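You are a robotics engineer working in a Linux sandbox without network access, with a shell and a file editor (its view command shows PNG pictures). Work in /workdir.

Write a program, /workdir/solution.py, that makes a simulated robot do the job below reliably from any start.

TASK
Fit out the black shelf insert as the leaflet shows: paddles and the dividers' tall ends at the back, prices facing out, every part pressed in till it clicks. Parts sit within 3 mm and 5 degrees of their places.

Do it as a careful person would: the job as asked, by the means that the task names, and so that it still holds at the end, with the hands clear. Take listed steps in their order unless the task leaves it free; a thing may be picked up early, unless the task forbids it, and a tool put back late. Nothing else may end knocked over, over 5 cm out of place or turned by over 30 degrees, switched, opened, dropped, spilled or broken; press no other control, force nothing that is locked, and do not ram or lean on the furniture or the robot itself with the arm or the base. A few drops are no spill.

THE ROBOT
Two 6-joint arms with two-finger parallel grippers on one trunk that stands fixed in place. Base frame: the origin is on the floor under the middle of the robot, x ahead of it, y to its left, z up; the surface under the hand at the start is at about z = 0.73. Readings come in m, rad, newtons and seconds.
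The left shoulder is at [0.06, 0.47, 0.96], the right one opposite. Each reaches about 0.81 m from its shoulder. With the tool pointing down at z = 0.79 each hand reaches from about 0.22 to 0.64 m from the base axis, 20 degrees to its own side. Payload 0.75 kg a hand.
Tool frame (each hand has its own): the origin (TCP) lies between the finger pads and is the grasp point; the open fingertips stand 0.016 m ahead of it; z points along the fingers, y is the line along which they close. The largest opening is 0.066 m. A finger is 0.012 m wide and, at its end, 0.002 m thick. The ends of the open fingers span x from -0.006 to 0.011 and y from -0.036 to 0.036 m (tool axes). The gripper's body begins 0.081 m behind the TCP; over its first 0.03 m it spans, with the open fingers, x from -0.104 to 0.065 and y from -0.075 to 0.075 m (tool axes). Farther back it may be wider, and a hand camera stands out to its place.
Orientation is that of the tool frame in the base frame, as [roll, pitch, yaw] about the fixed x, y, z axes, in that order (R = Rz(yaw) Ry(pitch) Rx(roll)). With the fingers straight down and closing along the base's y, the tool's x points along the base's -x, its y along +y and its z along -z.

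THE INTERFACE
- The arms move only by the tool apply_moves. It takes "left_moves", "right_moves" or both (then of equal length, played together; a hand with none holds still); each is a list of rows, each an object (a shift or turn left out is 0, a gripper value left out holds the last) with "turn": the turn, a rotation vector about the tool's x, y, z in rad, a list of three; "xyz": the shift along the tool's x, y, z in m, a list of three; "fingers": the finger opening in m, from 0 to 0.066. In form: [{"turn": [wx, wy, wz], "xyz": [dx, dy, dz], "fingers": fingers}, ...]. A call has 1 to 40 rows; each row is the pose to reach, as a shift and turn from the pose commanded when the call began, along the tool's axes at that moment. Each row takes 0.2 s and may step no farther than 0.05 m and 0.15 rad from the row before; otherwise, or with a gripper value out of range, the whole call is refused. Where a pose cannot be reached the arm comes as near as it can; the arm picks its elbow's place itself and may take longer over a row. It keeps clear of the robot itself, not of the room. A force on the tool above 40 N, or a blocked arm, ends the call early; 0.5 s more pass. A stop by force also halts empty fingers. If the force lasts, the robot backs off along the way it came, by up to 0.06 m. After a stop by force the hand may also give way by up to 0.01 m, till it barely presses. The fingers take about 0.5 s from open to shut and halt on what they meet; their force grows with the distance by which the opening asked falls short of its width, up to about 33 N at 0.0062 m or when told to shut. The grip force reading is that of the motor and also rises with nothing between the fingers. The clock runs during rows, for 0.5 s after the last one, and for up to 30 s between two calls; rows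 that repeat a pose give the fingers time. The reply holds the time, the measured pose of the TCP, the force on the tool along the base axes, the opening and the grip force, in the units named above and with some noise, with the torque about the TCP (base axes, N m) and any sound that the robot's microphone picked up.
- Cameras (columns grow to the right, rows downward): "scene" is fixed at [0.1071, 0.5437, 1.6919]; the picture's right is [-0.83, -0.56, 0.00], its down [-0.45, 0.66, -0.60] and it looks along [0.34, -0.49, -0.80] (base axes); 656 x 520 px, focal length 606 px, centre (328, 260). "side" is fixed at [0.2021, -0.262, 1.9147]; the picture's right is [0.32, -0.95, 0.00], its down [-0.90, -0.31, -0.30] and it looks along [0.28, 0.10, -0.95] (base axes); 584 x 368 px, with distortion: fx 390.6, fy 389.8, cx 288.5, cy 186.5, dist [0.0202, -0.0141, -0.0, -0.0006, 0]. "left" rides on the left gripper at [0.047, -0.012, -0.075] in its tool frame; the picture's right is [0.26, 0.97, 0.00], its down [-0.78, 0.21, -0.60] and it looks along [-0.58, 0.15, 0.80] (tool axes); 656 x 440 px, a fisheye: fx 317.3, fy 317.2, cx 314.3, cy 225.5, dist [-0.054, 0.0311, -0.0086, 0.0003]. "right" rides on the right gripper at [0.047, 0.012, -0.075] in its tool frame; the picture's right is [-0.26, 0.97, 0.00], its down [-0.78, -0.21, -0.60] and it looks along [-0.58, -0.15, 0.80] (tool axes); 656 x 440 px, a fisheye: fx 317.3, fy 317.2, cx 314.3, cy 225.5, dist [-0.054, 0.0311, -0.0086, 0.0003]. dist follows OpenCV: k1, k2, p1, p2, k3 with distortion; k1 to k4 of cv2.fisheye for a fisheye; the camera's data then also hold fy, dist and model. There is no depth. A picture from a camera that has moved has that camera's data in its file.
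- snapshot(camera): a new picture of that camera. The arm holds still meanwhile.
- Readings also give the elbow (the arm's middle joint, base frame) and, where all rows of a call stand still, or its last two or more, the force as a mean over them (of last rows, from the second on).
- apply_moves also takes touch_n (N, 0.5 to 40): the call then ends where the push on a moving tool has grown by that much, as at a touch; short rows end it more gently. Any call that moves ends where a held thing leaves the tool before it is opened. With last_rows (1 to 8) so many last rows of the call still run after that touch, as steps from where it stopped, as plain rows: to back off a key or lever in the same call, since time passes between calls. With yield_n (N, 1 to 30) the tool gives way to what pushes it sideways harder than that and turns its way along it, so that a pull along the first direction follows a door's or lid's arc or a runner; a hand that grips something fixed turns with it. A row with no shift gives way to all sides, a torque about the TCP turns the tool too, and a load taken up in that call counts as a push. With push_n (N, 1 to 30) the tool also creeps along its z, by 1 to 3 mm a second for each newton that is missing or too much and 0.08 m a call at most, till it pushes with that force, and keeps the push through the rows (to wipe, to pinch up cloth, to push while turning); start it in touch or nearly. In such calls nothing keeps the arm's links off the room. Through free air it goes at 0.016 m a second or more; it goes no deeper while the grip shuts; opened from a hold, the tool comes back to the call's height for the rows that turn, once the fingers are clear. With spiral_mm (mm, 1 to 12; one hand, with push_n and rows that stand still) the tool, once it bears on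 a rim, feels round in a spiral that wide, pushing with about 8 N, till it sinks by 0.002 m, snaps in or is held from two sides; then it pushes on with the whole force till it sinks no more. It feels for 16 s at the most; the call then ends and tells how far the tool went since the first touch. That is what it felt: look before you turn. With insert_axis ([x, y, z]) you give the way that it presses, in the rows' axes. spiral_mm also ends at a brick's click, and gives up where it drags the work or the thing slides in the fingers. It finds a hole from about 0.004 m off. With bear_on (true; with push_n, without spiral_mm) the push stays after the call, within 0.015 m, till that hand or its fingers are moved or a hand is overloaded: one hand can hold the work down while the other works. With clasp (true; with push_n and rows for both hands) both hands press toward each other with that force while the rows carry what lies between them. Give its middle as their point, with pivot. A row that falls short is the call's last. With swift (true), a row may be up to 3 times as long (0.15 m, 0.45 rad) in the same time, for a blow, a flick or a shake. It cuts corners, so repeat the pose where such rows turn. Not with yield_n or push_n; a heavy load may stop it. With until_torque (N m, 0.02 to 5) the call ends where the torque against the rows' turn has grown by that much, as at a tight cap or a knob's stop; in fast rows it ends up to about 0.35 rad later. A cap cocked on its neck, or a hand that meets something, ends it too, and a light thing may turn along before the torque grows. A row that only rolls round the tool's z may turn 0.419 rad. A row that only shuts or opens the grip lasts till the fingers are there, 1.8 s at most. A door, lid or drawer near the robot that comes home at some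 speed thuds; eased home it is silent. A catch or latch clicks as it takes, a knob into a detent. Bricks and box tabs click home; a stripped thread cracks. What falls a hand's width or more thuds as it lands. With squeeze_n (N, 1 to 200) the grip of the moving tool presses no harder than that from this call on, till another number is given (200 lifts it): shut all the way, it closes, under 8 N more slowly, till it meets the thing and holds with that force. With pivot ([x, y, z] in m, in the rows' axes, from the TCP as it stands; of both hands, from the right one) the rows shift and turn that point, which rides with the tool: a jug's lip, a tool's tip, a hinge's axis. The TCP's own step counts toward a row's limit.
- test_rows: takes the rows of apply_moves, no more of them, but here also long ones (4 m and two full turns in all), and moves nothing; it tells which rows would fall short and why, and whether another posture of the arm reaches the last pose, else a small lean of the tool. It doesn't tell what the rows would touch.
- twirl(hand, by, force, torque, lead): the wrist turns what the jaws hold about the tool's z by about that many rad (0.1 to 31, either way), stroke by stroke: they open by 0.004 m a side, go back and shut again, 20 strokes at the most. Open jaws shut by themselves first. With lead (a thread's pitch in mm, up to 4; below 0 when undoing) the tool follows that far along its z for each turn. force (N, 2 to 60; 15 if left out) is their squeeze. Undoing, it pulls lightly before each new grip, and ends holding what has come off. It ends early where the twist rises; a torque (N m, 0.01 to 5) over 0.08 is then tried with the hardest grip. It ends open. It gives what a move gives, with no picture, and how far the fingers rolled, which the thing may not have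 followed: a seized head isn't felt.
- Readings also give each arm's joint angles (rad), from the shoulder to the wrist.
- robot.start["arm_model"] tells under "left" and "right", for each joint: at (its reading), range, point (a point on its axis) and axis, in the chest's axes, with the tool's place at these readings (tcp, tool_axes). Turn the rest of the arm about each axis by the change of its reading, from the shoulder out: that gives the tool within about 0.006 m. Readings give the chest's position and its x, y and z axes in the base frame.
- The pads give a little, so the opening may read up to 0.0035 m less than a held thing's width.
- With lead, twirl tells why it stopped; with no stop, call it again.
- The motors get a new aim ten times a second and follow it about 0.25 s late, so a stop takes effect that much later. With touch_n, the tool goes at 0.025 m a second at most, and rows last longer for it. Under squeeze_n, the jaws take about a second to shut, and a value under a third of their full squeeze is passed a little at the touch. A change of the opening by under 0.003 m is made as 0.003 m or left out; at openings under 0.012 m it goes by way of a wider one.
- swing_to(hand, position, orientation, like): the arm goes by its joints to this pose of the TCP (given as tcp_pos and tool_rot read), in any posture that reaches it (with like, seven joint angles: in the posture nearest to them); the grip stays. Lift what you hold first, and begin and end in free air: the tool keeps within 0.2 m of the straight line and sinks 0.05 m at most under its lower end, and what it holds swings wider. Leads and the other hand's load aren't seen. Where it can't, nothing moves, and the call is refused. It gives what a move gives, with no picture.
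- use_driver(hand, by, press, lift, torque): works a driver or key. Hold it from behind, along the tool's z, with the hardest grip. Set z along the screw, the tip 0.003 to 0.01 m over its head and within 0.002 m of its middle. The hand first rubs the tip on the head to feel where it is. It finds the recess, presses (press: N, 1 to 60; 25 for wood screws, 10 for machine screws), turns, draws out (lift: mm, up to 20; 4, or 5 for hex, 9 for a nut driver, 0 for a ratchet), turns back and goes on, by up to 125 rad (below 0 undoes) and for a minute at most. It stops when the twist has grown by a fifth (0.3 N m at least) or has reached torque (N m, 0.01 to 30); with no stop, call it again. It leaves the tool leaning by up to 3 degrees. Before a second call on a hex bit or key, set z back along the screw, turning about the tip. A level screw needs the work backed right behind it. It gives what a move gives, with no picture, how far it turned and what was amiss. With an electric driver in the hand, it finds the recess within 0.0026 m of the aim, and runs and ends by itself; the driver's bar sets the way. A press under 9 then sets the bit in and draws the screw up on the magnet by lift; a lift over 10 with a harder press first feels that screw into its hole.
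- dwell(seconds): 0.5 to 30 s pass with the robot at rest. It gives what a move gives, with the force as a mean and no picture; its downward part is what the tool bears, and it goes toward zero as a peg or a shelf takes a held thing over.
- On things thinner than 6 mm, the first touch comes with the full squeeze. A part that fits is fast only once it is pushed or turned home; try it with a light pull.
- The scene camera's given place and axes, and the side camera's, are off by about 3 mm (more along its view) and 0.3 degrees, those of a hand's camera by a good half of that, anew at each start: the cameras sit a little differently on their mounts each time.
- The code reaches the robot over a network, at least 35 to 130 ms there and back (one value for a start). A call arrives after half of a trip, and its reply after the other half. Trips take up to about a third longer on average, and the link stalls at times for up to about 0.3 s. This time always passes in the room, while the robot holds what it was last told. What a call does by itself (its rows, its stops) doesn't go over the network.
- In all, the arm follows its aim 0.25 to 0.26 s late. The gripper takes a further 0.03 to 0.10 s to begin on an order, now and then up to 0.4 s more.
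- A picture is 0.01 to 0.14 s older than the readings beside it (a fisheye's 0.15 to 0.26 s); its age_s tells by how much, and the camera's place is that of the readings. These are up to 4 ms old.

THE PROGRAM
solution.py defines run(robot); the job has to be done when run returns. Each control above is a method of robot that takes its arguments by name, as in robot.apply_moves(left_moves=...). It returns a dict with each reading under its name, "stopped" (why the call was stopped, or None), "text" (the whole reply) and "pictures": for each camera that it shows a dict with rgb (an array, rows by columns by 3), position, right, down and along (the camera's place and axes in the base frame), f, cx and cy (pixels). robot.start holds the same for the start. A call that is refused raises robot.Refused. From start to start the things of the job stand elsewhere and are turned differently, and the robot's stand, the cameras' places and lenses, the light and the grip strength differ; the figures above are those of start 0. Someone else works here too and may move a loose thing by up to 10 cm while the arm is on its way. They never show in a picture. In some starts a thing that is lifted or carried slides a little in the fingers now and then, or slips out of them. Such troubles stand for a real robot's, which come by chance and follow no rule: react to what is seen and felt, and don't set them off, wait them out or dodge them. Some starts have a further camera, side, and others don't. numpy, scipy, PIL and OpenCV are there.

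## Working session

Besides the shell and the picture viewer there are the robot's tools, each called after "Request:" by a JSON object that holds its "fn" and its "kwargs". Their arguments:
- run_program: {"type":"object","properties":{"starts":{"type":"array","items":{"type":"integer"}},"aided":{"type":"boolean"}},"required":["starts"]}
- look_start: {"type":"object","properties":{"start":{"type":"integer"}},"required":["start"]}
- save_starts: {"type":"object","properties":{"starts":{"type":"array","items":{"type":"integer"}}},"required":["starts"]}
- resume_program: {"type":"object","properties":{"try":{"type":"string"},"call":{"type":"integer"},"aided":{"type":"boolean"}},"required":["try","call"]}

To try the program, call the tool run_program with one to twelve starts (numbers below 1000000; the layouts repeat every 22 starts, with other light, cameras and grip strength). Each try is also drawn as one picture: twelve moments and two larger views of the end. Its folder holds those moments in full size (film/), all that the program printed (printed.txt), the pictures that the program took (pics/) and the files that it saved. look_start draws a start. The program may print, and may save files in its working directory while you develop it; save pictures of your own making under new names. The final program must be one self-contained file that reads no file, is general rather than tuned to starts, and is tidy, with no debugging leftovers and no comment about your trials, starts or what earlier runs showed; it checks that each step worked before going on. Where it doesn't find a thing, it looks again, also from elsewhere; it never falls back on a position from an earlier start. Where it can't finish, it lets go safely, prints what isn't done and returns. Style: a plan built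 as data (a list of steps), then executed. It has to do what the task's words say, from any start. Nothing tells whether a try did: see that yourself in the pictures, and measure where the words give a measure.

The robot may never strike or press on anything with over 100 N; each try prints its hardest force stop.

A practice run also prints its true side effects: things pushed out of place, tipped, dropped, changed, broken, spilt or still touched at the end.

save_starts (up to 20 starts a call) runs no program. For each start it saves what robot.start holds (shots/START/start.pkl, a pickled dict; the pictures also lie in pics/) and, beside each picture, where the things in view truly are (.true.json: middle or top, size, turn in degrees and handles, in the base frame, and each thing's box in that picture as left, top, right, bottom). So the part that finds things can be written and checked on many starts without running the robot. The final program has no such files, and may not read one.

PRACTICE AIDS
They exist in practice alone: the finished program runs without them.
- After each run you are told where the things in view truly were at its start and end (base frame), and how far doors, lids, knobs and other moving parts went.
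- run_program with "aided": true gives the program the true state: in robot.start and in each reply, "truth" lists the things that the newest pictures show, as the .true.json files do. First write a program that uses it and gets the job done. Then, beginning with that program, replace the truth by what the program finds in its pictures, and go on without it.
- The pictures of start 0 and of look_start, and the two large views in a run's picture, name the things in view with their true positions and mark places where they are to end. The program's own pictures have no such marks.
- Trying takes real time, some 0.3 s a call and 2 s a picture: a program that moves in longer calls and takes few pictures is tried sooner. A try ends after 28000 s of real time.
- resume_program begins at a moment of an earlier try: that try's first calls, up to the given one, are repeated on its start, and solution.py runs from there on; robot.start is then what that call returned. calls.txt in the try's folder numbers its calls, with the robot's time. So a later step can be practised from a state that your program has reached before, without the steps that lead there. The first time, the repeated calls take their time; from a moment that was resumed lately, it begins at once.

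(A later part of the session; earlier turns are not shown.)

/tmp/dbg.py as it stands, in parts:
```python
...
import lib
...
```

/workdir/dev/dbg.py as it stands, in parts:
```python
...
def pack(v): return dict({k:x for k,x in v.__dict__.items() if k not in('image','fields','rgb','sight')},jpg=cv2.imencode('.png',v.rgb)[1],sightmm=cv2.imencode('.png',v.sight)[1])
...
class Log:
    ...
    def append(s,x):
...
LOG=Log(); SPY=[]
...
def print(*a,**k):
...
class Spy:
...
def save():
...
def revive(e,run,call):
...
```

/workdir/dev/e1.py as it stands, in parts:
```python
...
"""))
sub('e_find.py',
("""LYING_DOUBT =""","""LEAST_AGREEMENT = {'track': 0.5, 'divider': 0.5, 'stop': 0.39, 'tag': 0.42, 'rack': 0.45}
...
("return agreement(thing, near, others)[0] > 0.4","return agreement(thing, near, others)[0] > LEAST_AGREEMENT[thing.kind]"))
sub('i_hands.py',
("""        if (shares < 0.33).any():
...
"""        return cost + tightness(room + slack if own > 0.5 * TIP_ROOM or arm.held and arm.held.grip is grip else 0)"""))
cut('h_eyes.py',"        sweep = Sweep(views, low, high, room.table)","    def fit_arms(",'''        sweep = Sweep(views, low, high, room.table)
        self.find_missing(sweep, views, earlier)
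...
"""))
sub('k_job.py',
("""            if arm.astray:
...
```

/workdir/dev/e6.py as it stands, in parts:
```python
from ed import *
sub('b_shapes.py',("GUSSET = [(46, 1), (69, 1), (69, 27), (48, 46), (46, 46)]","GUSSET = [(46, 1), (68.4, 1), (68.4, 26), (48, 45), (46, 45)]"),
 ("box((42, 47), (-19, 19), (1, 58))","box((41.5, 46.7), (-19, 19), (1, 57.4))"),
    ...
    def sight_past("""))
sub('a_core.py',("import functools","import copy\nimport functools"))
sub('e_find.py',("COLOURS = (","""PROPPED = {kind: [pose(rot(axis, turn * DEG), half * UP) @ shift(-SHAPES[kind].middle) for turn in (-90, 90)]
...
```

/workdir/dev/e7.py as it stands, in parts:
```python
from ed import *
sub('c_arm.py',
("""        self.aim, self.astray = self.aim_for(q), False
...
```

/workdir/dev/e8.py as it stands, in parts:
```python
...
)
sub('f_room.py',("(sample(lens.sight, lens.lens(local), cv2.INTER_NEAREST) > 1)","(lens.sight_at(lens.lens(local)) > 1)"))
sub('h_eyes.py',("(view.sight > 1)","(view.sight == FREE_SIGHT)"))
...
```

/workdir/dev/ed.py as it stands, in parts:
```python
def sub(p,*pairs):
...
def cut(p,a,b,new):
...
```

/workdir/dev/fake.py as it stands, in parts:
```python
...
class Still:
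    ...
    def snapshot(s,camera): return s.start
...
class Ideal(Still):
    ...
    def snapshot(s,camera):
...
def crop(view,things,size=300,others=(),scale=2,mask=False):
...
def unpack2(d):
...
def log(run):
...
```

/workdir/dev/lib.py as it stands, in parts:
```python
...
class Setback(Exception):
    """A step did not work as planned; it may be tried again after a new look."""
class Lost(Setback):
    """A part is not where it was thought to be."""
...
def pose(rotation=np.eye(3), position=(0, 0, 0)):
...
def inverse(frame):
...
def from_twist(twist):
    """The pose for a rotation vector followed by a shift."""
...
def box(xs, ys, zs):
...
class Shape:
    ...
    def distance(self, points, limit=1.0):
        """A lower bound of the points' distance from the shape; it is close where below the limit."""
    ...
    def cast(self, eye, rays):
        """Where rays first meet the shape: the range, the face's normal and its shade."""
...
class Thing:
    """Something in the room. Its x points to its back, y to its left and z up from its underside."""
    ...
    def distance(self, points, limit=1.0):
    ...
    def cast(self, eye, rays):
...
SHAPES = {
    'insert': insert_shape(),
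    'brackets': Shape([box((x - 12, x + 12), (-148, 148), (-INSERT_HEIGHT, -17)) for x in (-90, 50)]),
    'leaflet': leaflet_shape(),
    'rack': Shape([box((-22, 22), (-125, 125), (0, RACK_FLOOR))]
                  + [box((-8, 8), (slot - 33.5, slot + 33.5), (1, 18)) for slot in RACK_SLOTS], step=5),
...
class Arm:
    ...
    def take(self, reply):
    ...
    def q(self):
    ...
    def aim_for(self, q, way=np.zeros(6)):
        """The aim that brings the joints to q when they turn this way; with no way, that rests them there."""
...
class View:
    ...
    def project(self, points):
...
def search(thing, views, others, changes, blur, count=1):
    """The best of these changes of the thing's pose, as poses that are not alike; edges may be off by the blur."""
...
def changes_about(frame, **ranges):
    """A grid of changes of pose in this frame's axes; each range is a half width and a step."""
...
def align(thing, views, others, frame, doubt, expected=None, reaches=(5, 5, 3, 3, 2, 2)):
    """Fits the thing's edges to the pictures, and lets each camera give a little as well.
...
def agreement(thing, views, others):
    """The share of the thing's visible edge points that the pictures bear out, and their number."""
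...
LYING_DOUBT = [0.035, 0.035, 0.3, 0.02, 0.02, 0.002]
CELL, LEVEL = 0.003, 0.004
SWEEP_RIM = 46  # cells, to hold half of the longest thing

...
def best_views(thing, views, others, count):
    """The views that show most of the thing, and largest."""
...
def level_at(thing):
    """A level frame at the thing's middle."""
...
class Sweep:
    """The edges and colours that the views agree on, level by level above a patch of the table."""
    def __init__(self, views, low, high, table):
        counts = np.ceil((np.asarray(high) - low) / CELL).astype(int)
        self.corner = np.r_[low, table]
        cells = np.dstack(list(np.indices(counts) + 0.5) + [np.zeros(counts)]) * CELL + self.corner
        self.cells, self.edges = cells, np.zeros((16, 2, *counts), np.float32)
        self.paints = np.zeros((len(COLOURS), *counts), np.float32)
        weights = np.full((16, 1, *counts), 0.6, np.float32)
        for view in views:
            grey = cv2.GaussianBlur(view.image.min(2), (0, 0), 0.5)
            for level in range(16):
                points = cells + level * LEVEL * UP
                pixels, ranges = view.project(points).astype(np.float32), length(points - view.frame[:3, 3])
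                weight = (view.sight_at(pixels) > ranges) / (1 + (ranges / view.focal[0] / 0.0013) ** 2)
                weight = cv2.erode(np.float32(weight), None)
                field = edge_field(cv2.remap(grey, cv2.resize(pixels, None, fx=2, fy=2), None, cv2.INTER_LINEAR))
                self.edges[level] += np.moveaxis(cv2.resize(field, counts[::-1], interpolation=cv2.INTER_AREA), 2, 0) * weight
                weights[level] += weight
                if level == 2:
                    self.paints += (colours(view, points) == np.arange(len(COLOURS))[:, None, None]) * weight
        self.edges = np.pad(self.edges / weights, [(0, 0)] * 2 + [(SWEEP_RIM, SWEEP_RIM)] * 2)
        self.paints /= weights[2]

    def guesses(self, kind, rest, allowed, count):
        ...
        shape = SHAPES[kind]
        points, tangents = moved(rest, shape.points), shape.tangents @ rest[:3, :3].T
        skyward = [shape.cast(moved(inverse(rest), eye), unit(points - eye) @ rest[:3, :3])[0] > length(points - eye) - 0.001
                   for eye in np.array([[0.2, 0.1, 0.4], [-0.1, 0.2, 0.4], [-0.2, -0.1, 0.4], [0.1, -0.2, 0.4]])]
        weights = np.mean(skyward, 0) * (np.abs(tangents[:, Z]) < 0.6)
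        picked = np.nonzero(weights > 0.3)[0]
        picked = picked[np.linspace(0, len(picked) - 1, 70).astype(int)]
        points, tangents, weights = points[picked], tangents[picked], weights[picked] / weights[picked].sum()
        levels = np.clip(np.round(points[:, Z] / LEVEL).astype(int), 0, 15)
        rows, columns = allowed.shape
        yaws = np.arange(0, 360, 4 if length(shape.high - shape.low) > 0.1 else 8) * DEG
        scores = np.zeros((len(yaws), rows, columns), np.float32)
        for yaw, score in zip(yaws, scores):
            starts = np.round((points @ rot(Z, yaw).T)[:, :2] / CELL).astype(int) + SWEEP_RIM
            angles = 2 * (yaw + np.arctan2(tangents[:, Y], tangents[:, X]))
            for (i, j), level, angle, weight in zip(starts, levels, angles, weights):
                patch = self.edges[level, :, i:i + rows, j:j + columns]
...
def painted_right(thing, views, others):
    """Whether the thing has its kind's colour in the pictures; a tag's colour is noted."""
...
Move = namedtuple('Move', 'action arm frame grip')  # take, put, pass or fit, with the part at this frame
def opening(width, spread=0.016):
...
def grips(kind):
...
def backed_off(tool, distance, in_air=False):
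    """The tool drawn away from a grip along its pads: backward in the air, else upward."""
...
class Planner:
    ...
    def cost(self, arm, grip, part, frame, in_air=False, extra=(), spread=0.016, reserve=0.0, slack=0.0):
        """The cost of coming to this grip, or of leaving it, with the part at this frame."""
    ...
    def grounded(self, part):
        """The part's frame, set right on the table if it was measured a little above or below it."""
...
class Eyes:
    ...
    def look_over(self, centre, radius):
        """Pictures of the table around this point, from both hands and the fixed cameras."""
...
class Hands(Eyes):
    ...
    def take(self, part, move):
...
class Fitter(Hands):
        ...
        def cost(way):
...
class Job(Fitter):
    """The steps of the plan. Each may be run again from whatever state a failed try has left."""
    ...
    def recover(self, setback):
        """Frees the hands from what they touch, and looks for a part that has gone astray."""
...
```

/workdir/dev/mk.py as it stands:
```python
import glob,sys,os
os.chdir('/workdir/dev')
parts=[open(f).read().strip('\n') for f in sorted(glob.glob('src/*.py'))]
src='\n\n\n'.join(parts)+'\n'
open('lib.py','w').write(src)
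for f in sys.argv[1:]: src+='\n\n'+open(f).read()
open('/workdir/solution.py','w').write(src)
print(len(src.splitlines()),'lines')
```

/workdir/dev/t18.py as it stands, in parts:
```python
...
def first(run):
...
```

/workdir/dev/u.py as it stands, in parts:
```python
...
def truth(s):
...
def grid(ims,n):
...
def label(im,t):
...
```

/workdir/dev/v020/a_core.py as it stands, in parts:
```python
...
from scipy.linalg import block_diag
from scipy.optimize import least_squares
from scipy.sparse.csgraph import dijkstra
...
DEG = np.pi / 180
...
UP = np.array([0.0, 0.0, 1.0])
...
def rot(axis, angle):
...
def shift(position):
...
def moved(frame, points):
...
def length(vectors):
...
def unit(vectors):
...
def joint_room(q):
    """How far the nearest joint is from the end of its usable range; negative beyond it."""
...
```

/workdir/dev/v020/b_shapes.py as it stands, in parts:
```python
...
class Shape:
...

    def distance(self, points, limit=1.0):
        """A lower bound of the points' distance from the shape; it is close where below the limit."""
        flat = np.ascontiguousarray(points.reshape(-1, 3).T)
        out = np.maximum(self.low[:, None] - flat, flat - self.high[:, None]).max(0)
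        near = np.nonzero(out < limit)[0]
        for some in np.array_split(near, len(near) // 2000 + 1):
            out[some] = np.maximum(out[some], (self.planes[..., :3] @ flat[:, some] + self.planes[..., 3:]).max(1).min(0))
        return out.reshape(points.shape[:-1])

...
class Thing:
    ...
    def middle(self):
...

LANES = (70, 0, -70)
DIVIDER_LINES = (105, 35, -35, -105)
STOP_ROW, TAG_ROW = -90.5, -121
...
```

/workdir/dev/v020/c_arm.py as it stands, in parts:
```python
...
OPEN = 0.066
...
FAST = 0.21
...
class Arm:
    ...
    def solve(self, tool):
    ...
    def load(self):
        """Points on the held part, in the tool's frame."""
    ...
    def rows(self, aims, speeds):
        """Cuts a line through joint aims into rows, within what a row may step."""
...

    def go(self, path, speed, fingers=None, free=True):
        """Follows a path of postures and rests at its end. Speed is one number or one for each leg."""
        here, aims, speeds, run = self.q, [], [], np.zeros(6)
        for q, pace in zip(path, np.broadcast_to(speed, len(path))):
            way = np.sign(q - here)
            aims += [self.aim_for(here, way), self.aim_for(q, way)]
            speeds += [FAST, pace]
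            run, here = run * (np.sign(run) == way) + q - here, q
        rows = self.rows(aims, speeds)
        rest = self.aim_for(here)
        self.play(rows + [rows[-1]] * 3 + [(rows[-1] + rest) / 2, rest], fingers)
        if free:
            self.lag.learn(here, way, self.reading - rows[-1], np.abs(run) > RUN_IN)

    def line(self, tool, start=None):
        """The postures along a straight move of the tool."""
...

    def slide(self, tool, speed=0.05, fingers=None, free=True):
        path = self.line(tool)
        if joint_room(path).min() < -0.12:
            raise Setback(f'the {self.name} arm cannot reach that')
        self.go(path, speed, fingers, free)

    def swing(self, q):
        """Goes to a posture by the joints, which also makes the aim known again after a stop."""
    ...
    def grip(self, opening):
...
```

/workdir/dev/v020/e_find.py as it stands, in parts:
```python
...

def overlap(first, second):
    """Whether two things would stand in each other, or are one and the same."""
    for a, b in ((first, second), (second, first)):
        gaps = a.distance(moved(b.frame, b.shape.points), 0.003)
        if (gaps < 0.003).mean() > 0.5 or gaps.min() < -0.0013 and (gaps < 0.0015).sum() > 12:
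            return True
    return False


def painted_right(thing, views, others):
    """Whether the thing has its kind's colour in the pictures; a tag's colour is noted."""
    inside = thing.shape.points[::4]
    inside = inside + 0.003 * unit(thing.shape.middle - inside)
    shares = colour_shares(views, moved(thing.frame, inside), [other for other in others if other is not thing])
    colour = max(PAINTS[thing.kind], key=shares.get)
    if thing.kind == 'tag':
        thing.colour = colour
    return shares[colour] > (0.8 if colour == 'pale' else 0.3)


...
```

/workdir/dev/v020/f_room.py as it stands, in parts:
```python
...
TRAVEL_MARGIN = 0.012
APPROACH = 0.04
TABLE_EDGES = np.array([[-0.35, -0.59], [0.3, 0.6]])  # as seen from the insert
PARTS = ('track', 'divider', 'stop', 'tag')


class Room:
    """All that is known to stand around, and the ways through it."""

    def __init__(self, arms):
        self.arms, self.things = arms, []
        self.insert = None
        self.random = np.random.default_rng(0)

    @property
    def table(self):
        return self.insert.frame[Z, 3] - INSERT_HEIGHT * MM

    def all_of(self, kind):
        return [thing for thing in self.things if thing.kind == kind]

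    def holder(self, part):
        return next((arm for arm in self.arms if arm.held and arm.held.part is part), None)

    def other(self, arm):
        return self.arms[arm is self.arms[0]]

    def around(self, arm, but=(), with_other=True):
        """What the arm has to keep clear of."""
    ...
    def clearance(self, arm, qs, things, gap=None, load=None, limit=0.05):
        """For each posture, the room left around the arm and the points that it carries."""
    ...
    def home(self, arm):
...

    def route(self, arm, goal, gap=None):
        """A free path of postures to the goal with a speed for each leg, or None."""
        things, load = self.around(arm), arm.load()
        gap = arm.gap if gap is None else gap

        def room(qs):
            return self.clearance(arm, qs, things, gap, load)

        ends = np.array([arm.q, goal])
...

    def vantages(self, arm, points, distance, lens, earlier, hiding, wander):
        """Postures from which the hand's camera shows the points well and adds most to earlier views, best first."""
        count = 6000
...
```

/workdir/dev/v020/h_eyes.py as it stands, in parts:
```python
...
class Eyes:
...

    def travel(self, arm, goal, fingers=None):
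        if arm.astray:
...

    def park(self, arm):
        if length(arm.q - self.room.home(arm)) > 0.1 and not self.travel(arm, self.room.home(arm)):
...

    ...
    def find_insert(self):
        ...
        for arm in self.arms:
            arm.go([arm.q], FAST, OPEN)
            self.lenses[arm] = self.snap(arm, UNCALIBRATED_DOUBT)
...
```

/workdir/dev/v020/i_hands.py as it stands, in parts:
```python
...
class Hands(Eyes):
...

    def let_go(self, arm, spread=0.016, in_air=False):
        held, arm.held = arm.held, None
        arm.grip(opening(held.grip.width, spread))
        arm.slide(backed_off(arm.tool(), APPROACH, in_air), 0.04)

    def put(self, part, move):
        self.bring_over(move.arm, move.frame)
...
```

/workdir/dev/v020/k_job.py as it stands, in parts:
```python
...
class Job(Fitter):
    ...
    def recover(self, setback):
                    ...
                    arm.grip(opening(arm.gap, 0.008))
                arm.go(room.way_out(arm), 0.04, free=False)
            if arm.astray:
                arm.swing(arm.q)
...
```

```bash
cd /workdir/dev
cat > e2.py <<'E'
from ed import *
cut('f_room.py',"    def route(self, arm, goal, gap=None):","    def vantages(",'''    def waypoints(self, arm, ends):
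        """Postures by way of which the arm might get from one end to the other, the ends first."""
        raised = np.vstack([ends - [0, lift, -fold, 0, 0, 0] for lift, fold in ((0.12, 0), (0.3, 0), (0.35, 0.3))])
        unbent = np.minimum(raised, np.where(np.arange(6) == 4, 1.1, np.inf))  # so that the palm rolls past the forearm
        nodes = [[self.home(arm)], raised, unbent, arm.solve(arm.tool(ends) @ shift(-0.06 * UP))]
        nudges = np.vstack([np.outer([0.03, 0.06, 0.1], UP), self.random.normal(0.04 * UP, 0.02, (12, 3))])
        nodes += [arm.solve(shift(nudge) @ arm.tool(ends)) for nudge in nudges]
        shares = self.random.random((40, 1))
        nodes.append(ends[0] * shares + ends[1] * (1 - shares) + [0, -0.25, 0.15, 0, 0, 0]
                     + self.random.normal(size=(40, 6)) * [0.25, 0.2, 0.3, 0.4, 0.3, 0.6])
        nodes = np.vstack(nodes)
        return np.vstack([ends, nodes[joint_room(nodes) > min(joint_room(ends).min(), 0) - 1e-6]])

    def route(self, arm, goal):
        """A path of postures to the goal that is short and keeps well clear, with a speed for each leg; or None."""
        room = functools.partial(self.clearance, arm, things=self.around(arm), load=arm.load())
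        nodes = self.waypoints(arm, np.array([arm.q, goal]))
        need = np.minimum(room(nodes) - 0.002, TRAVEL_MARGIN)
        keep = (need == TRAVEL_MARGIN) | (np.arange(len(nodes)) < 2)
        nodes, need = nodes[keep], need[keep]
        steps = length((nodes[:, None] - nodes) * [0.6, 0.6, 0.4, 0.15, 0.2, 0.1])
        costs = steps + 0.03 + 3 * bool(arm.held) * np.maximum(arm.tool(nodes)[:, Z, 3] - self.table - 0.12, 0)
        legs = {}
        for attempt in itertools.count():
            total, before = dijkstra(costs, indices=0, return_predecessors=True)
            if np.isinf(total[1]):
                return None
            order = [1]
            while order[0]:
                order.insert(0, before[order[0]])
            order, rise = list(zip(order, order[1:])), 0
            for a, b in order:
                if (a, b) not in legs and np.isfinite(rise):
                    qs = np.linspace(nodes[a], nodes[b], int(steps[a, b] / 0.008) + 3)
                    left = room(qs)
                    legs[a, b] = qs[1:], np.minimum(left[1:], left[:-1])
                    extra = 0.3 * np.exp(-left[1:-1] / 0.004).sum() if left.min() >= min(need[a], need[b]) else np.inf
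                    costs[[a, b], [b, a]] += extra
                    rise += extra
            if rise < 0.05 + 0.005 * attempt:
                qs, left = (np.concatenate(part) for part in zip(*map(legs.get, order)))
                return qs, np.clip(4.5 * minimum_filter1d(left, 5), 0.04, 0.2)

    def way_out(self, arm, gaps):
        """The short straight path that frees the hand best, so that the fingers may then open to these widths.

        None if the hand is free already or would get into a tighter place.
        """
        room = functools.partial(self.clearance, arm, things=self.around(arm), load=arm.load())
        if min(room(arm.q, gap=gap)[0] for gap in gaps) > 0.008:
            return None
        tool = arm.tool()
        along_pads = rot(Y, np.arange(0, 360, 15) * DEG)[..., Z] @ tool[:3, :3].T
        ways = np.vstack([UP, along_pads[along_pads[:, Z] > -0.1], unit(self.random.normal(UP, 0.7, (16, 3)))])
        paths = [arm.line(shift(APPROACH * way) @ tool) for way in ways]
        paths = [path for path in paths if joint_room(path).min() > min(joint_room(arm.q), 0) - 0.03]
        paths.append(np.linspace(arm.q, arm.q - [0, 0.08, 0, 0, 0, 0], 5)[1:])
        rooms = np.array([room(np.linspace(arm.q, path[-1], 13)) for path in paths])
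        ends = np.min([room(np.array([path[-1] for path in paths]), gap=gap) for gap in gaps], 0)
        best = (np.exp(-rooms / 0.003).sum(1) + np.exp(-ends / 0.006)).argmin()
        return paths[best] if rooms[best].min() > min(rooms[best, 0], 0.003) - 0.002 else None

''')
sub('a_core.py',("from scipy.optimize","from scipy.ndimage import minimum_filter1d\nfrom scipy.optimize"))
cut('h_eyes.py',"    def travel(self","    def park(",'''    def step_clear(self, arm, fingers=None):
        """Draws the hand out of a tight place, far enough for the fingers to go to this opening; tells whether it moved."""
        path = self.room.way_out(arm, [arm.gap] if fingers is None else np.linspace(arm.gap, fingers, 4))
        if path is not None:
            arm.go(path, 0.04, free=False)
        return path is not None

    def travel(self, arm, goal, fingers=None):
        """Brings the arm to this posture with the fingers at this opening; tells whether there was a way."""
        if arm.astray:
            arm.swing(arm.q)
        if self.step_clear(arm, fingers):
            self.step_clear(arm, fingers)
        if fingers is not None and abs(fingers - arm.gap) > 0.0015:
            arm.grip(fingers)
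        way = self.room.route(arm, goal)
        if way is not None:
            arm.go(*way)
        return way is not None

''')
sub('h_eyes.py',("arm.go([arm.q], FAST, OPEN)","arm.grip(OPEN)"))
sub('c_arm.py',("def go(self, path, speed, fingers=None, free=True):","def go(self, path, speed, free=True):"),
("[(rows[-1] + rest) / 2, rest], fingers)","[(rows[-1] + rest) / 2, rest])"),
("def slide(self, tool, speed=0.05, fingers=None, free=True):","def slide(self, tool, speed=0.05, free=True):"),
("self.go(path, speed, fingers, free)","self.go(path, speed, free)"))
sub('i_hands.py',("""    def let_go(self, arm, spread=0.016, in_air=False):
        held, arm.held = arm.held, None
        arm.grip(opening(held.grip.width, spread))
        arm.slide(backed_off(arm.tool(), APPROACH, in_air), 0.04)
""","""    def let_go(self, arm, spread=0.016, in_air=False):
        held, arm.held = arm.held, None
        arm.grip(opening(held.grip.width, spread))
        if in_air or not self.step_clear(arm):
            arm.slide(backed_off(arm.tool(), APPROACH, in_air), 0.04)
"""))
sub('k_job.py',("""                arm.go(room.way_out(arm), 0.04, free=False)
""","""                self.step_clear(arm)
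"""))
cut('e_find.py',"def overlap(","def painted_right",'''def overlap(first, second):
    """Whether two things would stand in each other, or one would cover most of the other from above."""
    for a, b in ((first, second), (second, first)):
        points, eye = moved(b.frame, b.shape.points), b.middle + UP
        gaps = a.distance(points, 0.003)
        if gaps.min() < -0.0013 and (gaps < 0.0015).sum() > 12:
            return True
        if a.kind == b.kind and (a.cast(eye, unit(0.8 * points[::4] + 0.2 * b.middle - eye))[0] < 2).mean() > 0.6:
            return True
    return False


''')
E
python3 e2.py; grep -n "\.go(\|\.slide(" src/*.py | grep -v "def " | cut -c1-150; python3 mk.py dbg.py x5.py; (OMP_NUM_THREADS=1 timeout 550 python3 t8.py 101 19 & OMP_NUM_THREADS=1 timeout 550 python3 t18.py 021_start65 021_start63 018_start34 021_start56 021_start64; wait)
```

```text
src/c_arm.py:153:        self.go(path, speed, free)
src/h_eyes.py:33:            arm.go(path, 0.04, free=False)
src/h_eyes.py:46:            arm.go(*way)
src/h_eyes.py:98:                arm.slide(pose(rot(Z, yaw) @ DOWN, [0.36, y * arm.side, 1.05]), 0.15)
src/h_eyes.py:100:            arm.go([self.room.home(arm)], 0.15)
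src/i_hands.py:92:        arm.slide(backed_off(arm.tool(), APPROACH), 0.04)
src/i_hands.py:97:        arm.slide(backed_off(tool, 0.018, in_air))
src/i_hands.py:98:        arm.slide(tool, 0.03, free=False)
src/i_hands.py:113:            arm.slide(backed_off(arm.tool(), APPROACH, in_air), 0.04)
src/i_hands.py:135:        arm.slide(shift(0.008 * UP) @ tool)
src/i_hands.py:136:        arm.slide(shift(-0.004 * UP) @ tool, 0.02, free=False)
src/j_fit.py:52:            arm.slide(shift(0.012 * UP) @ arm.tool(), 0.03)
src/j_fit.py:74:            arm.slide(tool(HOVER + 0.01))
src/j_fit.py:75:            arm.slide(tool(HOVER - 0.002), 0.03)
src/j_fit.py:84:            arm.slide(tool(-depth), 0.02, free=False)
src/j_fit.py:154:            arm.slide(shift(0.012 * UP) @ seat @ hand)
src/j_fit.py:155:            arm.slide(shift(-0.002 * UP) @ seat @ hand, 0.02, free=False)
src/j_fit.py:158:            arm.slide(shift(0.03 * UP) @ arm.tool(), 0.04)
src/j_fit.py:184:                arm.slide(tool, 0.03, free=False)
src/j_fit.py:185:                arm.slide(shift(way) @ tool, 0.03, free=False)
src/j_fit.py:187:                arm.slide(shift(0.04 * UP) @ arm.tool(), 0.04)
2262 lines
021_start65 35s missing 0 [] tra [0.87, 0.84, 0.8] / [0.58, 0.53, 0.6, 0.55] | div [0.87, 0.82, 0.7, 0.73] / [0.83, 0.7, 0.7, 0.65] | sto [0.59, 0.6, 0.57] / [0.54, 0.55, 0.38, 0.35]
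021_start63 34s missing 0 [] tra [0.9, 0.82, 0.76] / [0.61, 0.49, 0.51, 0.5] | div [0.7, 0.68, 0.61, 0.64] / [0.57, 0.58, 0.55, 0.53] | sto [0.63, 0.54, 0.54] / [0.59, 0.46, 0.41, 0.51]
018_start34 35s missing 1 [] tra [0.8, 0.82, 0.82] / [0.57, 0.54, 0.56, 0.52] | div [0.89, 0.81, 0.75, 0.62] / [0.87, 0.72, 0.65, 0.65] | sto [0.57, 0.57] / [0.54, 0.48, 0.32, 0.33]
021_start56 34s missing 0 [] tra [0.76, 0.81, 0.72] / [0.61, 0.55, 0.44, 0.43] | div [0.85, 0.83, 0.81, 0.81] / [0.78, 0.83, 0.67, 0.64] | sto [0.55, 0.57, 0.58] / [0.51, 0.53, 0.34, 0.31]
021_start64 33s missing 0 [] tra [0.88, 0.78, 0.76] / [0.63, 0.59, 0.56, 0.56] | div [0.81, 0.82, 0.69, 0.63] / [0.64, 0.64, 0.6, 0.56] | sto [0.66, 0.61, 0.55] / [0.66, 0.58, 0.56, 0.48]
19 LEFT 0 205s calls 421 rows 5590 snaps 214 tr:R40 tr:L5_R38 tr:R5_L40 di:L4 di:L4 di:L4^R4 di:L4^R4 st:R9_L58 st:R58 st:R58_R58 ta:L7_R7 ta:L7 ta:L7
```

```bash
cd /workdir/dev; python3 - <<'E'
from ed import *
sub('e_find.py',("""        if a.kind == b.kind and (a.cast(""","""        if a.loose and b.loose and (a.cast("""),
('''or one would cover most of the other from above."""''','''or one loose part would cover most of another."""'''))
sub('b_shapes.py',("""    def distance(self, points, limit=1.0):
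        return self.shape.distance(moved(inverse""","""    @property
    def loose(self):
        return self.kind in PARTS and not self.seated

    def distance(self, points, limit=1.0):
        return self.shape.distance(moved(inverse"""),("LANES = (70, 0, -70)\n","PARTS = ('track', 'divider', 'stop', 'tag')\nLANES = (70, 0, -70)\n"))
sub('f_room.py',("PARTS = ('track', 'divider', 'stop', 'tag')\n",""))
E
cat > xdrop.py <<'E'
def grab(e,part,name=None):
    P=e.planner; fr=P.grounded(part)
    c=[(P.cost(a,g,part,fr)+g.cost,i,a,g) for i,(a,g) in enumerate(itertools.product(e.arms,grips(part.kind))) if name in(None,a.name[0])]
    _,_,a,g=min(c)
    try: e.take(part,Move('take',a,part.frame,g))
    except Setback as s: print('take:',s)
    return a
def drop(e,a,xy,rng,tilt=.5,height=.03):
    part=a.held.part; mid=shift(part.shape.middle); best=None
    for k in range(400):
        R=Rotation.from_rotvec(rng.normal(size=3)*[tilt,tilt,.6]).as_matrix()@part.frame[:3,:3]
        for z in np.arange(.75,.92,.005):
            fr=pose(R,[*xy,z])@inverse(mid); q=a.solve(fr@inverse(a.held.place))
            if joint_room(q)>.03 and e.room.clearance(a,q,e.room.around(a),gap=OPEN,load=a.load())[0]>.012: 
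                if best is None or z<best[0]: best=z,q
                break
        if best and k>12: break
    e.travel(a,best[1]); held,a.held=a.held,None; a.grip(OPEN); a.slide(shift(.04*UP)@a.tool(),.04); e.room.things.remove(part); e.park(a)
    return part
def record(e,part):
    views=e.look_over(part.middle,.17); tr=e.robot.snapshot(camera='scene').get('truth')
    print('  #%d'%len(LOG),'drop',part.kind,part.middle,[(t['name'],t['centre'],t['tilt']) for t in tr or [] if length((t['centre']-part.middle)[:2])<.1 and part.kind in t['name']])
    LOG.append(dict(tag='drop',kind=part.kind,colour=part.colour,centre=part.middle,truth=tr,things=[(t.kind,t.frame,t.colour,t.seated) for t in e.room.things],views=[pack(v) for v in views],call=SPY[0].n))
def wake(robot,run,call):
    e=Job(robot); revive(e,run,call)
    for b in e.arms: b.take(robot.start); b.aim=b.aim_for(b.q); b.astray=True
    return e
E
cat > x9.py <<'E'
def run(robot):
    robot=Spy(robot); e=wake(robot,'021_start63',629); l,r=e.arms; rng=np.random.default_rng(1)
    e.recover(Setback('x'))
    record(e,drop(e,r,(.49,-.085),rng))
    tags={t.colour:t for t in e.room.all_of('tag')}
    for c,d in (('red',(0.004,-.01)),('yellow',(-.012,0.01)),('green',None)):
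        p=tags[c]; xy=p.middle[:2]+d if d else (.475,.07)
        a=grab(e,p)
        if a.held: record(e,drop(e,a,xy,rng,tilt=.3))
E
python3 mk.py dbg.py xdrop.py x9.py; python3 -c "
import u; print(u.truth(1)[0])"
```

```text
2300 lines
{'name': 'front stop', 'centre': [0.423, 0.039, 0.736], 'size': [0.058, 0.017, 0.052], 'yaw': 90.0, 'tilt': 99, 'foot_top_z': [0.724, 0.748], 'box': [385, 120, 428, 165]}
```

Request:
{"fn": "resume_program", "kwargs": {"try": "021_start63", "call": 626, "aided": true}}

```text
start 63: the program ran to its end; ended at 2087 s after 139 calls; force stops 1, the hardest at 55 N; side effects: none; picture: runs/023_start63/film.png
truly, at the start (base frame, m): pusher track middle [0.56, -0.269, 0.759], turned -91.0 degrees; pusher track middle [0.347, -0.129, 0.75], turned 77.0 degrees; pusher track middle [0.7, -0.441, 0.75], turned 140.0 degrees; shelf divider middle [0.622, 0.15, 0.76], turned -89.0 degrees; shelf divider middle [0.624, 0.238, 0.736], turned -95.0 degrees; shelf divider middle [0.545, 0.312, 0.76], turned -92.0 degrees; shelf divider middle [0.577, 0.45, 0.736], turned 45.0 degrees; front stop middle [0.549, -0.5, 0.736], turned 170.0 degrees; front stop middle [0.714, -0.297, 0.736], turned 140.0 degrees; front stop middle [0.395, -0.366, 0.736], turned -33.0 degrees; red lane tag middle [0.394, 0.215, 0.757], turned -94.0 degrees; yellow lane tag middle [0.406, 0.391, 0.757], turned -94.0 degrees; green lane tag middle [0.4, 0.303, 0.757], turned -94.0 degrees; tag rack middle [0.4, 0.303, 0.739], turned -94.0 degrees
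truly, at the end (base frame, m): pusher track middle [0.59, -0.02, 0.781], turned -90.0 degrees; pusher track middle [0.59, -0.09, 0.781], turned -90.0 degrees; pusher track middle [0.59, 0.05, 0.781], turned -90.0 degrees; shelf divider middle [0.59, 0.015, 0.782], turned -90.0 degrees; shelf divider middle [0.59, -0.125, 0.782], turned -90.0 degrees; shelf divider middle [0.59, 0.085, 0.782], turned -90.0 degrees; shelf divider middle [0.59, -0.055, 0.782], turned -90.0 degrees; front stop middle [0.497, -0.107, 0.775], turned 88.0 degrees; front stop middle [0.714, -0.297, 0.736], turned 140.0 degrees; front stop middle [0.5, 0.05, 0.778], turned 90.0 degrees; red lane tag middle [0.362, 0.21, 0.739], turned -94.0 degrees; yellow lane tag middle [0.373, 0.405, 0.739], turned -88.0 degrees; green lane tag middle [0.483, 0.029, 0.785], turned -145.0 degrees; tag rack middle [0.4, 0.303, 0.739], turned -94.0 degrees
truly, parts that move: red gift box right inner wall turns from 90 (shut) to 0 (open) degrees: 0 at the start, 0 to 0 on the way, 0 at the end
```

```bash
cd /workdir/dev; grep "drop\|take:" ../runs/023_start63/trace.txt | cut -c1-250; cat > x9.py <<'E'
def run(robot):
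    robot=Spy(robot); e=wake(robot,'021_start63',140); l,r=e.arms; rng=np.random.default_rng(2)
    for a in e.arms: a.swing(e.room.home(a))
    def do(kind,near,xy,tilt):
        for k in range(3):
            p=min(e.room.all_of(kind),key=lambda t:length(t.middle[:2]-near)); a=grab(e,p)
            if a.held: return record(e,drop(e,a,xy,rng,tilt=tilt))
            e.recover(Lost(p))
    do('track',(.35,-.13),(.56,-.15),.3)
    do('divider',(.55,.31),(.62,.21),.4)
    do('divider',(.57,.45),(.42,.34),.3)
    do('divider',(.62,.15),(.56,.115),.4)
    do('stop',(.4,-.36),(.46,-.03),.4)
    do('track',(.56,-.27),(.58,-.0),.4)
E
python3 mk.py dbg.py xdrop.py x9.py
```

```text
  #0 drop stop [ 0.489 -0.085  0.8  ] [('front stop', [0.497, -0.107, 0.775], 63)]
  #4 drop tag [0.39  0.214 0.779] [('red lane tag', [0.362, 0.21, 0.739], 107), ('green lane tag', [0.4, 0.303, 0.757], 0), ('tag rack', [0.4, 0.303, 0.739], 0)]
  #8 drop tag [0.383 0.41  0.779] [('yellow lane tag', [0.373, 0.405, 0.739], 76)]
  #12 drop tag [0.475 0.071 0.836] [('green lane tag', [0.483, 0.029, 0.785], 74)]
2305 lines
```

Request:
{"fn": "run_program", "kwargs": {"starts": [63], "aided": true}}

```text
start 63: the program ran to its end; ended at 629 s after 239 calls; force stops 0; side effects: none; picture: runs/024_start63/film.png
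truly, at the start (base frame, m): pusher track middle [0.56, -0.269, 0.759], turned -91.0 degrees; pusher track middle [0.347, -0.129, 0.75], turned 77.0 degrees; pusher track middle [0.7, -0.441, 0.75], turned 140.0 degrees; shelf divider middle [0.622, 0.15, 0.76], turned -89.0 degrees; shelf divider middle [0.624, 0.238, 0.736], turned -95.0 degrees; shelf divider middle [0.545, 0.312, 0.76], turned -92.0 degrees; shelf divider middle [0.577, 0.45, 0.736], turned 45.0 degrees; front stop middle [0.549, -0.5, 0.736], turned 170.0 degrees; front stop middle [0.714, -0.297, 0.736], turned 140.0 degrees; front stop middle [0.395, -0.366, 0.736], turned -33.0 degrees; red lane tag middle [0.394, 0.215, 0.757], turned -94.0 degrees; yellow lane tag middle [0.406, 0.391, 0.757], turned -94.0 degrees; green lane tag middle [0.4, 0.303, 0.757], turned -94.0 degrees; tag rack middle [0.4, 0.303, 0.739], turned -94.0 degrees
truly, at the end (base frame, m): pusher track middle [0.589, -0.003, 0.781], turned -148.0 degrees; pusher track middle [0.555, -0.199, 0.759], turned -86.0 degrees; pusher track middle [0.7, -0.441, 0.75], turned 140.0 degrees; shelf divider middle [0.624, 0.134, 0.747], turned -84.0 degrees; shelf divider middle [0.624, 0.238, 0.736], turned -95.0 degrees; shelf divider middle [0.569, 0.121, 0.759], turned 4.0 degrees; shelf divider middle [0.436, 0.343, 0.745], turned -4.0 degrees; front stop middle [0.549, -0.5, 0.736], turned 170.0 degrees; front stop middle [0.714, -0.297, 0.736], turned 140.0 degrees; front stop middle [0.451, -0.04, 0.752], turned -85.0 degrees; red lane tag middle [0.394, 0.215, 0.757], turned -94.0 degrees; yellow lane tag middle [0.404, 0.391, 0.757], turned -94.0 degrees; green lane tag middle [0.398, 0.303, 0.757], turned -94.0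 degrees; tag rack middle [0.4, 0.303, 0.739], turned -94.0 degrees
```

```bash
cd /workdir/dev; grep "drop\|take:" ../runs/024_start63/trace.txt | cut -c1-300; cat > t21.py <<'E'
from t14 import *
def cases():
    out=[]
    for run in ('023_start63','024_start63'):
        for x in log(run):
            if x['tag']=='drop': out.append(x)
    x=log('021_start63')[106]; x.update(kind='stop',colour=None,centre=np.array([.497,-.01,.775])); out.append(x)
    return out
def things(x):
    T=[]
    for k,f,c,s in x['things']: t=Thing(k,f); t.colour,t.seated=c,s; T.append(t)
    return T
if __name__=='__main__':
    ims=[]
    for i,x in enumerate(cases()):
        vs=[unpack2(v) for v in x['views']]; t=Thing(x['kind'],shift(x['centre']*[1,1,0]+.75*UP)@shift(-SHAPES[x['kind']].middle))
        for v in best_views(t,vs,things(x),2):
            im=u.gam(v.rgb,.7); c=v.project(t.middle); X0=int(np.clip(c[0]-115,0,im.shape[1]-230)); Y0=int(np.clip(c[1]-115,0,im.shape[0]-230)); ims.append(u.label(im[Y0:Y0+230,X0:X0+230].copy(),f"{i} {x['kind']} {len(vs)}"))
    u.save('a',u.grid(ims,6))
E
OMP_NUM_THREADS=1 python3 t21.py
```

```text
  #3 drop track [ 0.56  -0.15   0.783] [('pusher track', [0.558, -0.2, 0.759], 0)]
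  #7 drop divider [0.621 0.212 0.81 ] [('shelf divider', [0.622, 0.121, 0.753], 60), ('shelf divider', [0.624, 0.238, 0.736], 98), ('shelf divider', [0.648, 0.157, 0.748], 72)]
  #11 drop divider [0.42  0.34  0.803] [('shelf divider', [0.436, 0.343, 0.745], 117)]
take: the divider is not where it was
  #17 drop divider [0.56  0.116 0.78 ] [('shelf divider', [0.623, 0.131, 0.748], 73), ('shelf divider', [0.569, 0.118, 0.759], 98)]
  #21 drop stop [ 0.461 -0.03   0.78 ] [('front stop', [0.451, -0.04, 0.752], 139)]
  #25 drop track [ 0.579 -0.001  0.808] [('pusher track', [0.589, -0.003, 0.781], 0)]
```

View /workdir/view/a.png

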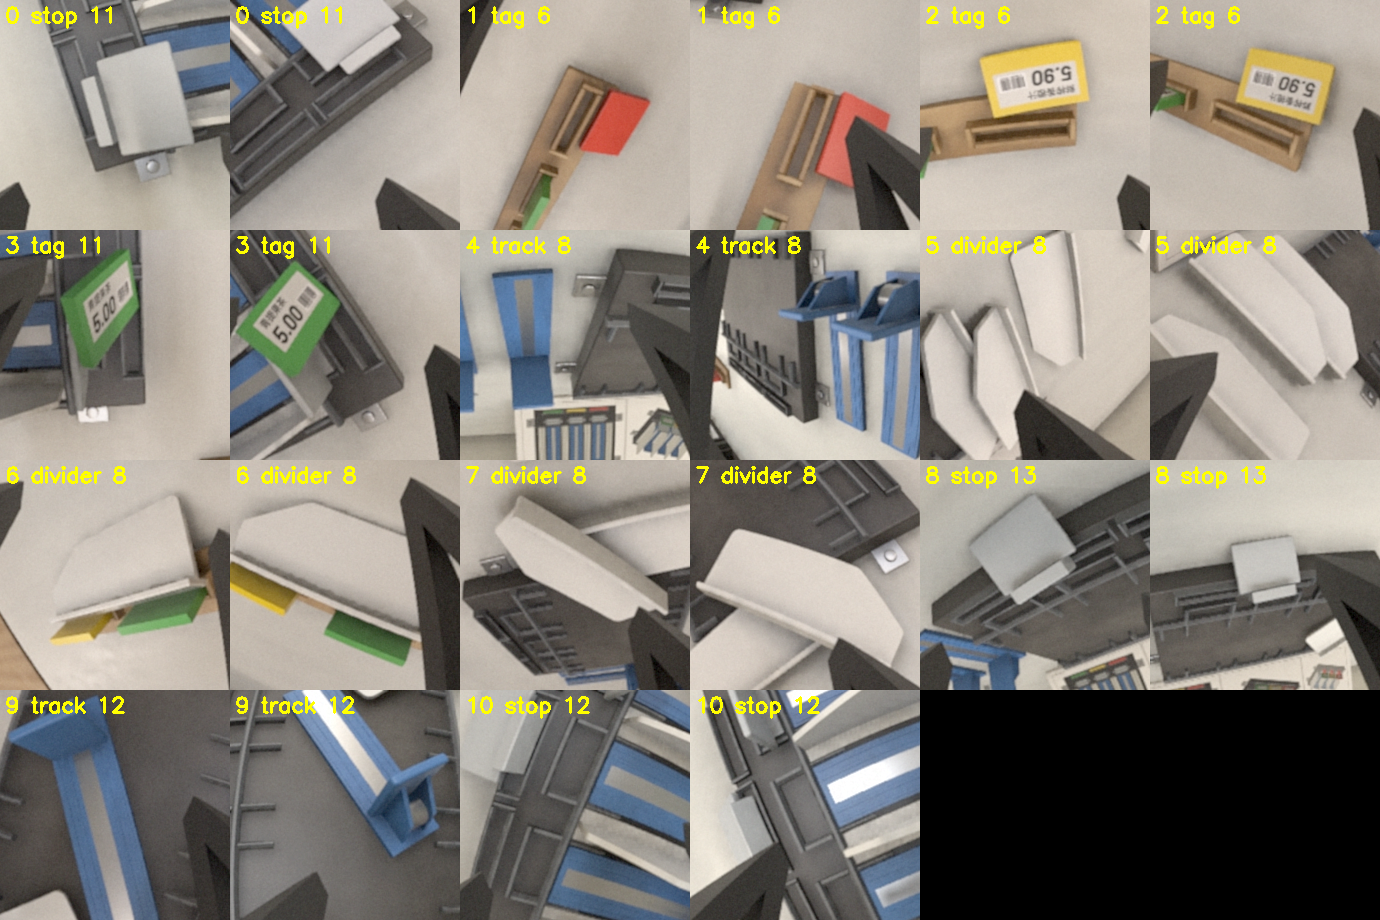

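```bash
cd /workdir/dev; cat > e3.py <<'E'
from ed import *
sub('e_find.py',
("CELL, LEVEL = 0.003, 0.004\n","TUMBLED_DOUBT = [0.2, 0.2, 0.2, 0.01, 0.01, 0.01]\nCELL, LEVEL, LEVELS = 0.003, 0.004, 25\n"),
("np.zeros((16, 2, *counts)","np.zeros((LEVELS, 2, *counts)"),("np.full((16, 1, *counts)","np.full((LEVELS, 1, *counts)"),("for level in range(16)","for level in range(LEVELS)"),
("np.clip(np.round(points[:, Z] / LEVEL).astype(int), 0, 15)","np.round(points[:, Z] / LEVEL).astype(int)"),
("import minimum" if 0 else "def overlap(",'''@@def overlap('''))
sub('e_find.py',("\n\n@@",'''
    def tumbled_guesses(self, kind, known, random, count):
        """The likeliest poses of a thing at any tilt and height, among the edges that known things do not explain."""
        shape = SHAPES[kind]
        voxels = self.cells + LEVEL * np.arange(LEVELS)[:, None, None, None] * UP
        gaps = np.min([thing.distance(voxels, 0.005) for thing in known], 0)
        edges = self.edges[..., SWEEP_RIM:-SWEEP_RIM, SWEEP_RIM:-SWEEP_RIM] * (gaps > 0.003)[:, None]
        radius = length(shape.high - shape.middle) / CELL
        busy = gaussian_filter(np.hypot(*edges.swapaxes(0, 1)) ** 3, (3, radius / 2, radius / 2), mode='constant') * (gaps > 0)
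        odds = (busy / busy.max()).astype(float).ravel() ** 3
        turns = Rotation.random(120000, 0).as_matrix()
        middles = voxels.reshape(-1, 3)[random.choice(odds.size, len(turns), p=odds / odds.sum())]
        picked = random.permutation(len(shape.points))[:60]
        points, tangents = np.float32(shape.points[picked] - shape.middle), np.float32(shape.tangents[picked])
        frames, chosen = pose(turns, middles), []
        for blur in (3, 2.5, 2, 1.6, 1.3, 1, 0.8, 0.6, 0.5):
            volume = np.concatenate([gaussian_filter(edges, (blur * 0.75, 0, blur, blur)) * blur, -0.3 * (gaps < 0)[:, None]], 1)
            volume = np.pad(np.moveaxis(np.float32(volume), 1, -1), [(1, 1)] * 3 + [(0, 0)])
            volume[0, ..., 2] = -0.3
            scores = []
            for some in np.array_split(np.float32(frames), len(frames) // 3000 + 1):
                index = np.round((moved(some, points) - self.corner)[..., [Z, X, Y]] / [LEVEL, CELL, CELL]).astype(int) + 1
                found = volume.reshape(-1, 3)[np.ravel_multi_index(np.moveaxis(index, -1, 0), volume.shape[:3], mode='clip')]
                tx, ty = np.moveaxis(some[:, :2, :3] @ tangents.T, 1, 0)
                scores.append((found[..., 0] * (ty * ty - tx * tx) * -1 * SIGN - found[..., 1] * 2 * tx * ty + found[..., 2]).mean(1))
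            scores = np.concatenate(scores)
            if blur == 3:
                frames = frames[np.argsort(-scores)[:600]]
            else:
                best = scores.reshape(len(chosen), -1).argmax(1)
                scores = scores.reshape(len(chosen), -1).max(1)
                frames = frames.reshape(len(chosen), -1, 4, 4)[np.arange(len(chosen)), best]
                order = np.argsort(-scores)[:int(0.8 * len(scores))]
                frames, scores = frames[order], scores[order]
            chosen = frames
            nudges = random.normal(size=(len(chosen), 36000 // len(chosen), 6)) * blur * CELL * np.repeat([0.6 / (radius * CELL), 0.45], 3)
            nudges[:, 0] = 0
            frames = (np.repeat(chosen, nudges.shape[1], 0) @ from_twist(nudges.reshape(-1, 6)))
        frames, found = chosen @ shift(-shape.middle), []
        corners = moved(frames, box(*zip(shape.low, shape.high)))
        for _ in range(count):
            best = scores.argmax()
            if np.isfinite(scores[best]):
                found.append((scores[best], frames[best]))
            scores[length(corners - corners[best]).max(1) < 0.008] = -np.inf
        return found


'''))
sub('e_find.py',("(ty * ty - tx * tx) * -1 * SIGN","(tx * tx - ty * ty)"))
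sub('a_core.py',("import minimum_filter1d","import gaussian_filter, minimum_filter1d"))
E
python3 e3.py; python3 mk.py; cat > t22.py <<'E'
from t21 import *
import lib
C=cases(); ims=[]
for i in map(int,sys.argv[1:]):
    x=C[i]; vs=[unpack2(v) for v in x['views']]; T=things(x); c=x['centre']; kind=x['kind']; known=[t for t in T if t.kind!='brackets']
    known=[t for t in known if not(t.loose and i in(5,7) and length(t.middle-[.617,.16,.76])<.03)]
    t0=time.time(); sw=Sweep(vs,c[:2]-.2,c[:2]+.2,T[0].frame[2,3]-.022); t1=time.time()
    G=sw.tumbled_guesses(kind,T,np.random.default_rng(0),16); t2=time.time(); R=[]
    for score,fr in G:
        t=Thing(kind,fr); near=best_views(t,vs,known,4)
        if not near: continue
        t.frame,=search(t,near,known,changes_about(level_at(t),yaw=(6*DEG,2*DEG),x=(.004,.002),y=(.004,.002),z=(.004,.002)),.001)
        align(t,near,known,level_at(t),TUMBLED_DOUBT,reaches=(5,4,3,3,2,2)); sh,seen=agreement(t,near,known)
        R.append((sh+score,sh,score,seen,painted_right(t,near,known),t,near))
    R.sort(key=lambda r:-r[0]); t=R[0][5]
    tr=[(q['centre'],q['tilt']) for q in x.get('truth') or [] if kind in q['name'] and length((q['centre']-t.middle)[:2])<.06]
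    print(i,kind,'%.0f %.0f %.0f s'%(t1-t0,t2-t1,time.time()-t2),t.middle,round(np.degrees(np.arccos(t.frame[2,2]))),tr[:1],[('%.2f %.2f %d'%r[1:4])+'x'*(not r[4]) for r in R[:6]],flush=True)
    for v in R[0][6][:2]: ims.append(u.label(crop(v,[t],345,known,1.5),str(i)))
u.save('a' if int(sys.argv[1])==0 else 'b',u.grid(ims,4))
E
(OMP_NUM_THREADS=1 python3 t22.py 0 1 2 3 4 & OMP_NUM_THREADS=1 python3 t22.py 5 6 7 8 9 10; wait)
```

```text
2248 lines
5 divider 1 2 3 s [0.644 0.169 0.746] 72 [([0.622, 0.121, 0.753], 60)] ['0.72 0.19 856', '0.72 0.18 856', '0.73 0.18 856', '0.57 0.19 816', '0.56 0.17 814', '0.48 0.19 824']
0 stop 1 2 4 s [0.541 0.022 0.776] 100 [([0.5, 0.05, 0.778], 0)] ['0.51 0.10 655x', '0.48 0.12 532x', '0.46 0.10 686x', '0.44 0.11 488x', '0.44 0.10 670x', '0.40 0.11 706x']
1 tag 1 2 3 s [0.357 0.217 0.737] 106 [([0.362, 0.21, 0.739], 107)] ['0.81 0.22 624', '0.81 0.21 624', '0.81 0.19 624', '0.59 0.15 506', '0.56 0.15 441x', '0.53 0.13 491x']
6 divider 1 2 3 s [0.427 0.352 0.743] 117 [([0.436, 0.343, 0.745], 117)] ['0.86 0.17 693', '0.69 0.18 716', '0.62 0.18 789', '0.60 0.17 794', '0.56 0.17 806', '0.55 0.17 750']
2 tag 1 2 1 s [0.363 0.413 0.737] 106 [([0.373, 0.405, 0.739], 76)] ['0.85 0.26 499', '0.85 0.26 499', '0.85 0.26 499', '0.84 0.25 498']
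7 divider 1 2 4 s [0.565 0.128 0.758] 98 [([0.623, 0.131, 0.748], 73)] ['0.80 0.22 862', '0.80 0.17 862', '0.62 0.16 884', '0.55 0.14 883', '0.51 0.15 877x', '0.51 0.14 846']
3 tag 1 2 2 s [0.356 0.217 0.738] 107 [([0.362, 0.21, 0.739], 107)] ['0.80 0.20 589', '0.46 0.14 549x', '0.41 0.14 545x', '0.40 0.14 575x', '0.40 0.13 595x', '0.40 0.14 568x']
8 stop 1 2 3 s [ 0.568 -0.191  0.748] 103 [] ['0.51 0.10 550x', '0.45 0.13 716x', '0.45 0.13 704x', '0.45 0.10 619x', '0.44 0.10 640x', '0.44 0.10 510x']
4 track 1 2 3 s [ 0.559 -0.19   0.758] 1 [([0.558, -0.2, 0.759], 0)] ['0.81 0.16 874', '0.61 0.14 889', '0.49 0.17 896', '0.52 0.13 915', '0.48 0.15 847', '0.47 0.16 997']
9 track 1 2 4 s [0.747 0.071 0.765] 68 [] ['0.52 0.11 759x', '0.45 0.11 797', '0.39 0.10 961x', '0.38 0.10 962', '0.36 0.11 928x', '0.36 0.11 885x']
10 stop 1 2 5 s [ 0.537 -0.008  0.763] 91 [] ['0.59 0.10 591x', '0.47 0.09 605x', '0.44 0.09 641x', '0.43 0.09 595x', '0.42 0.10 651x', '0.40 0.09 670x']
```

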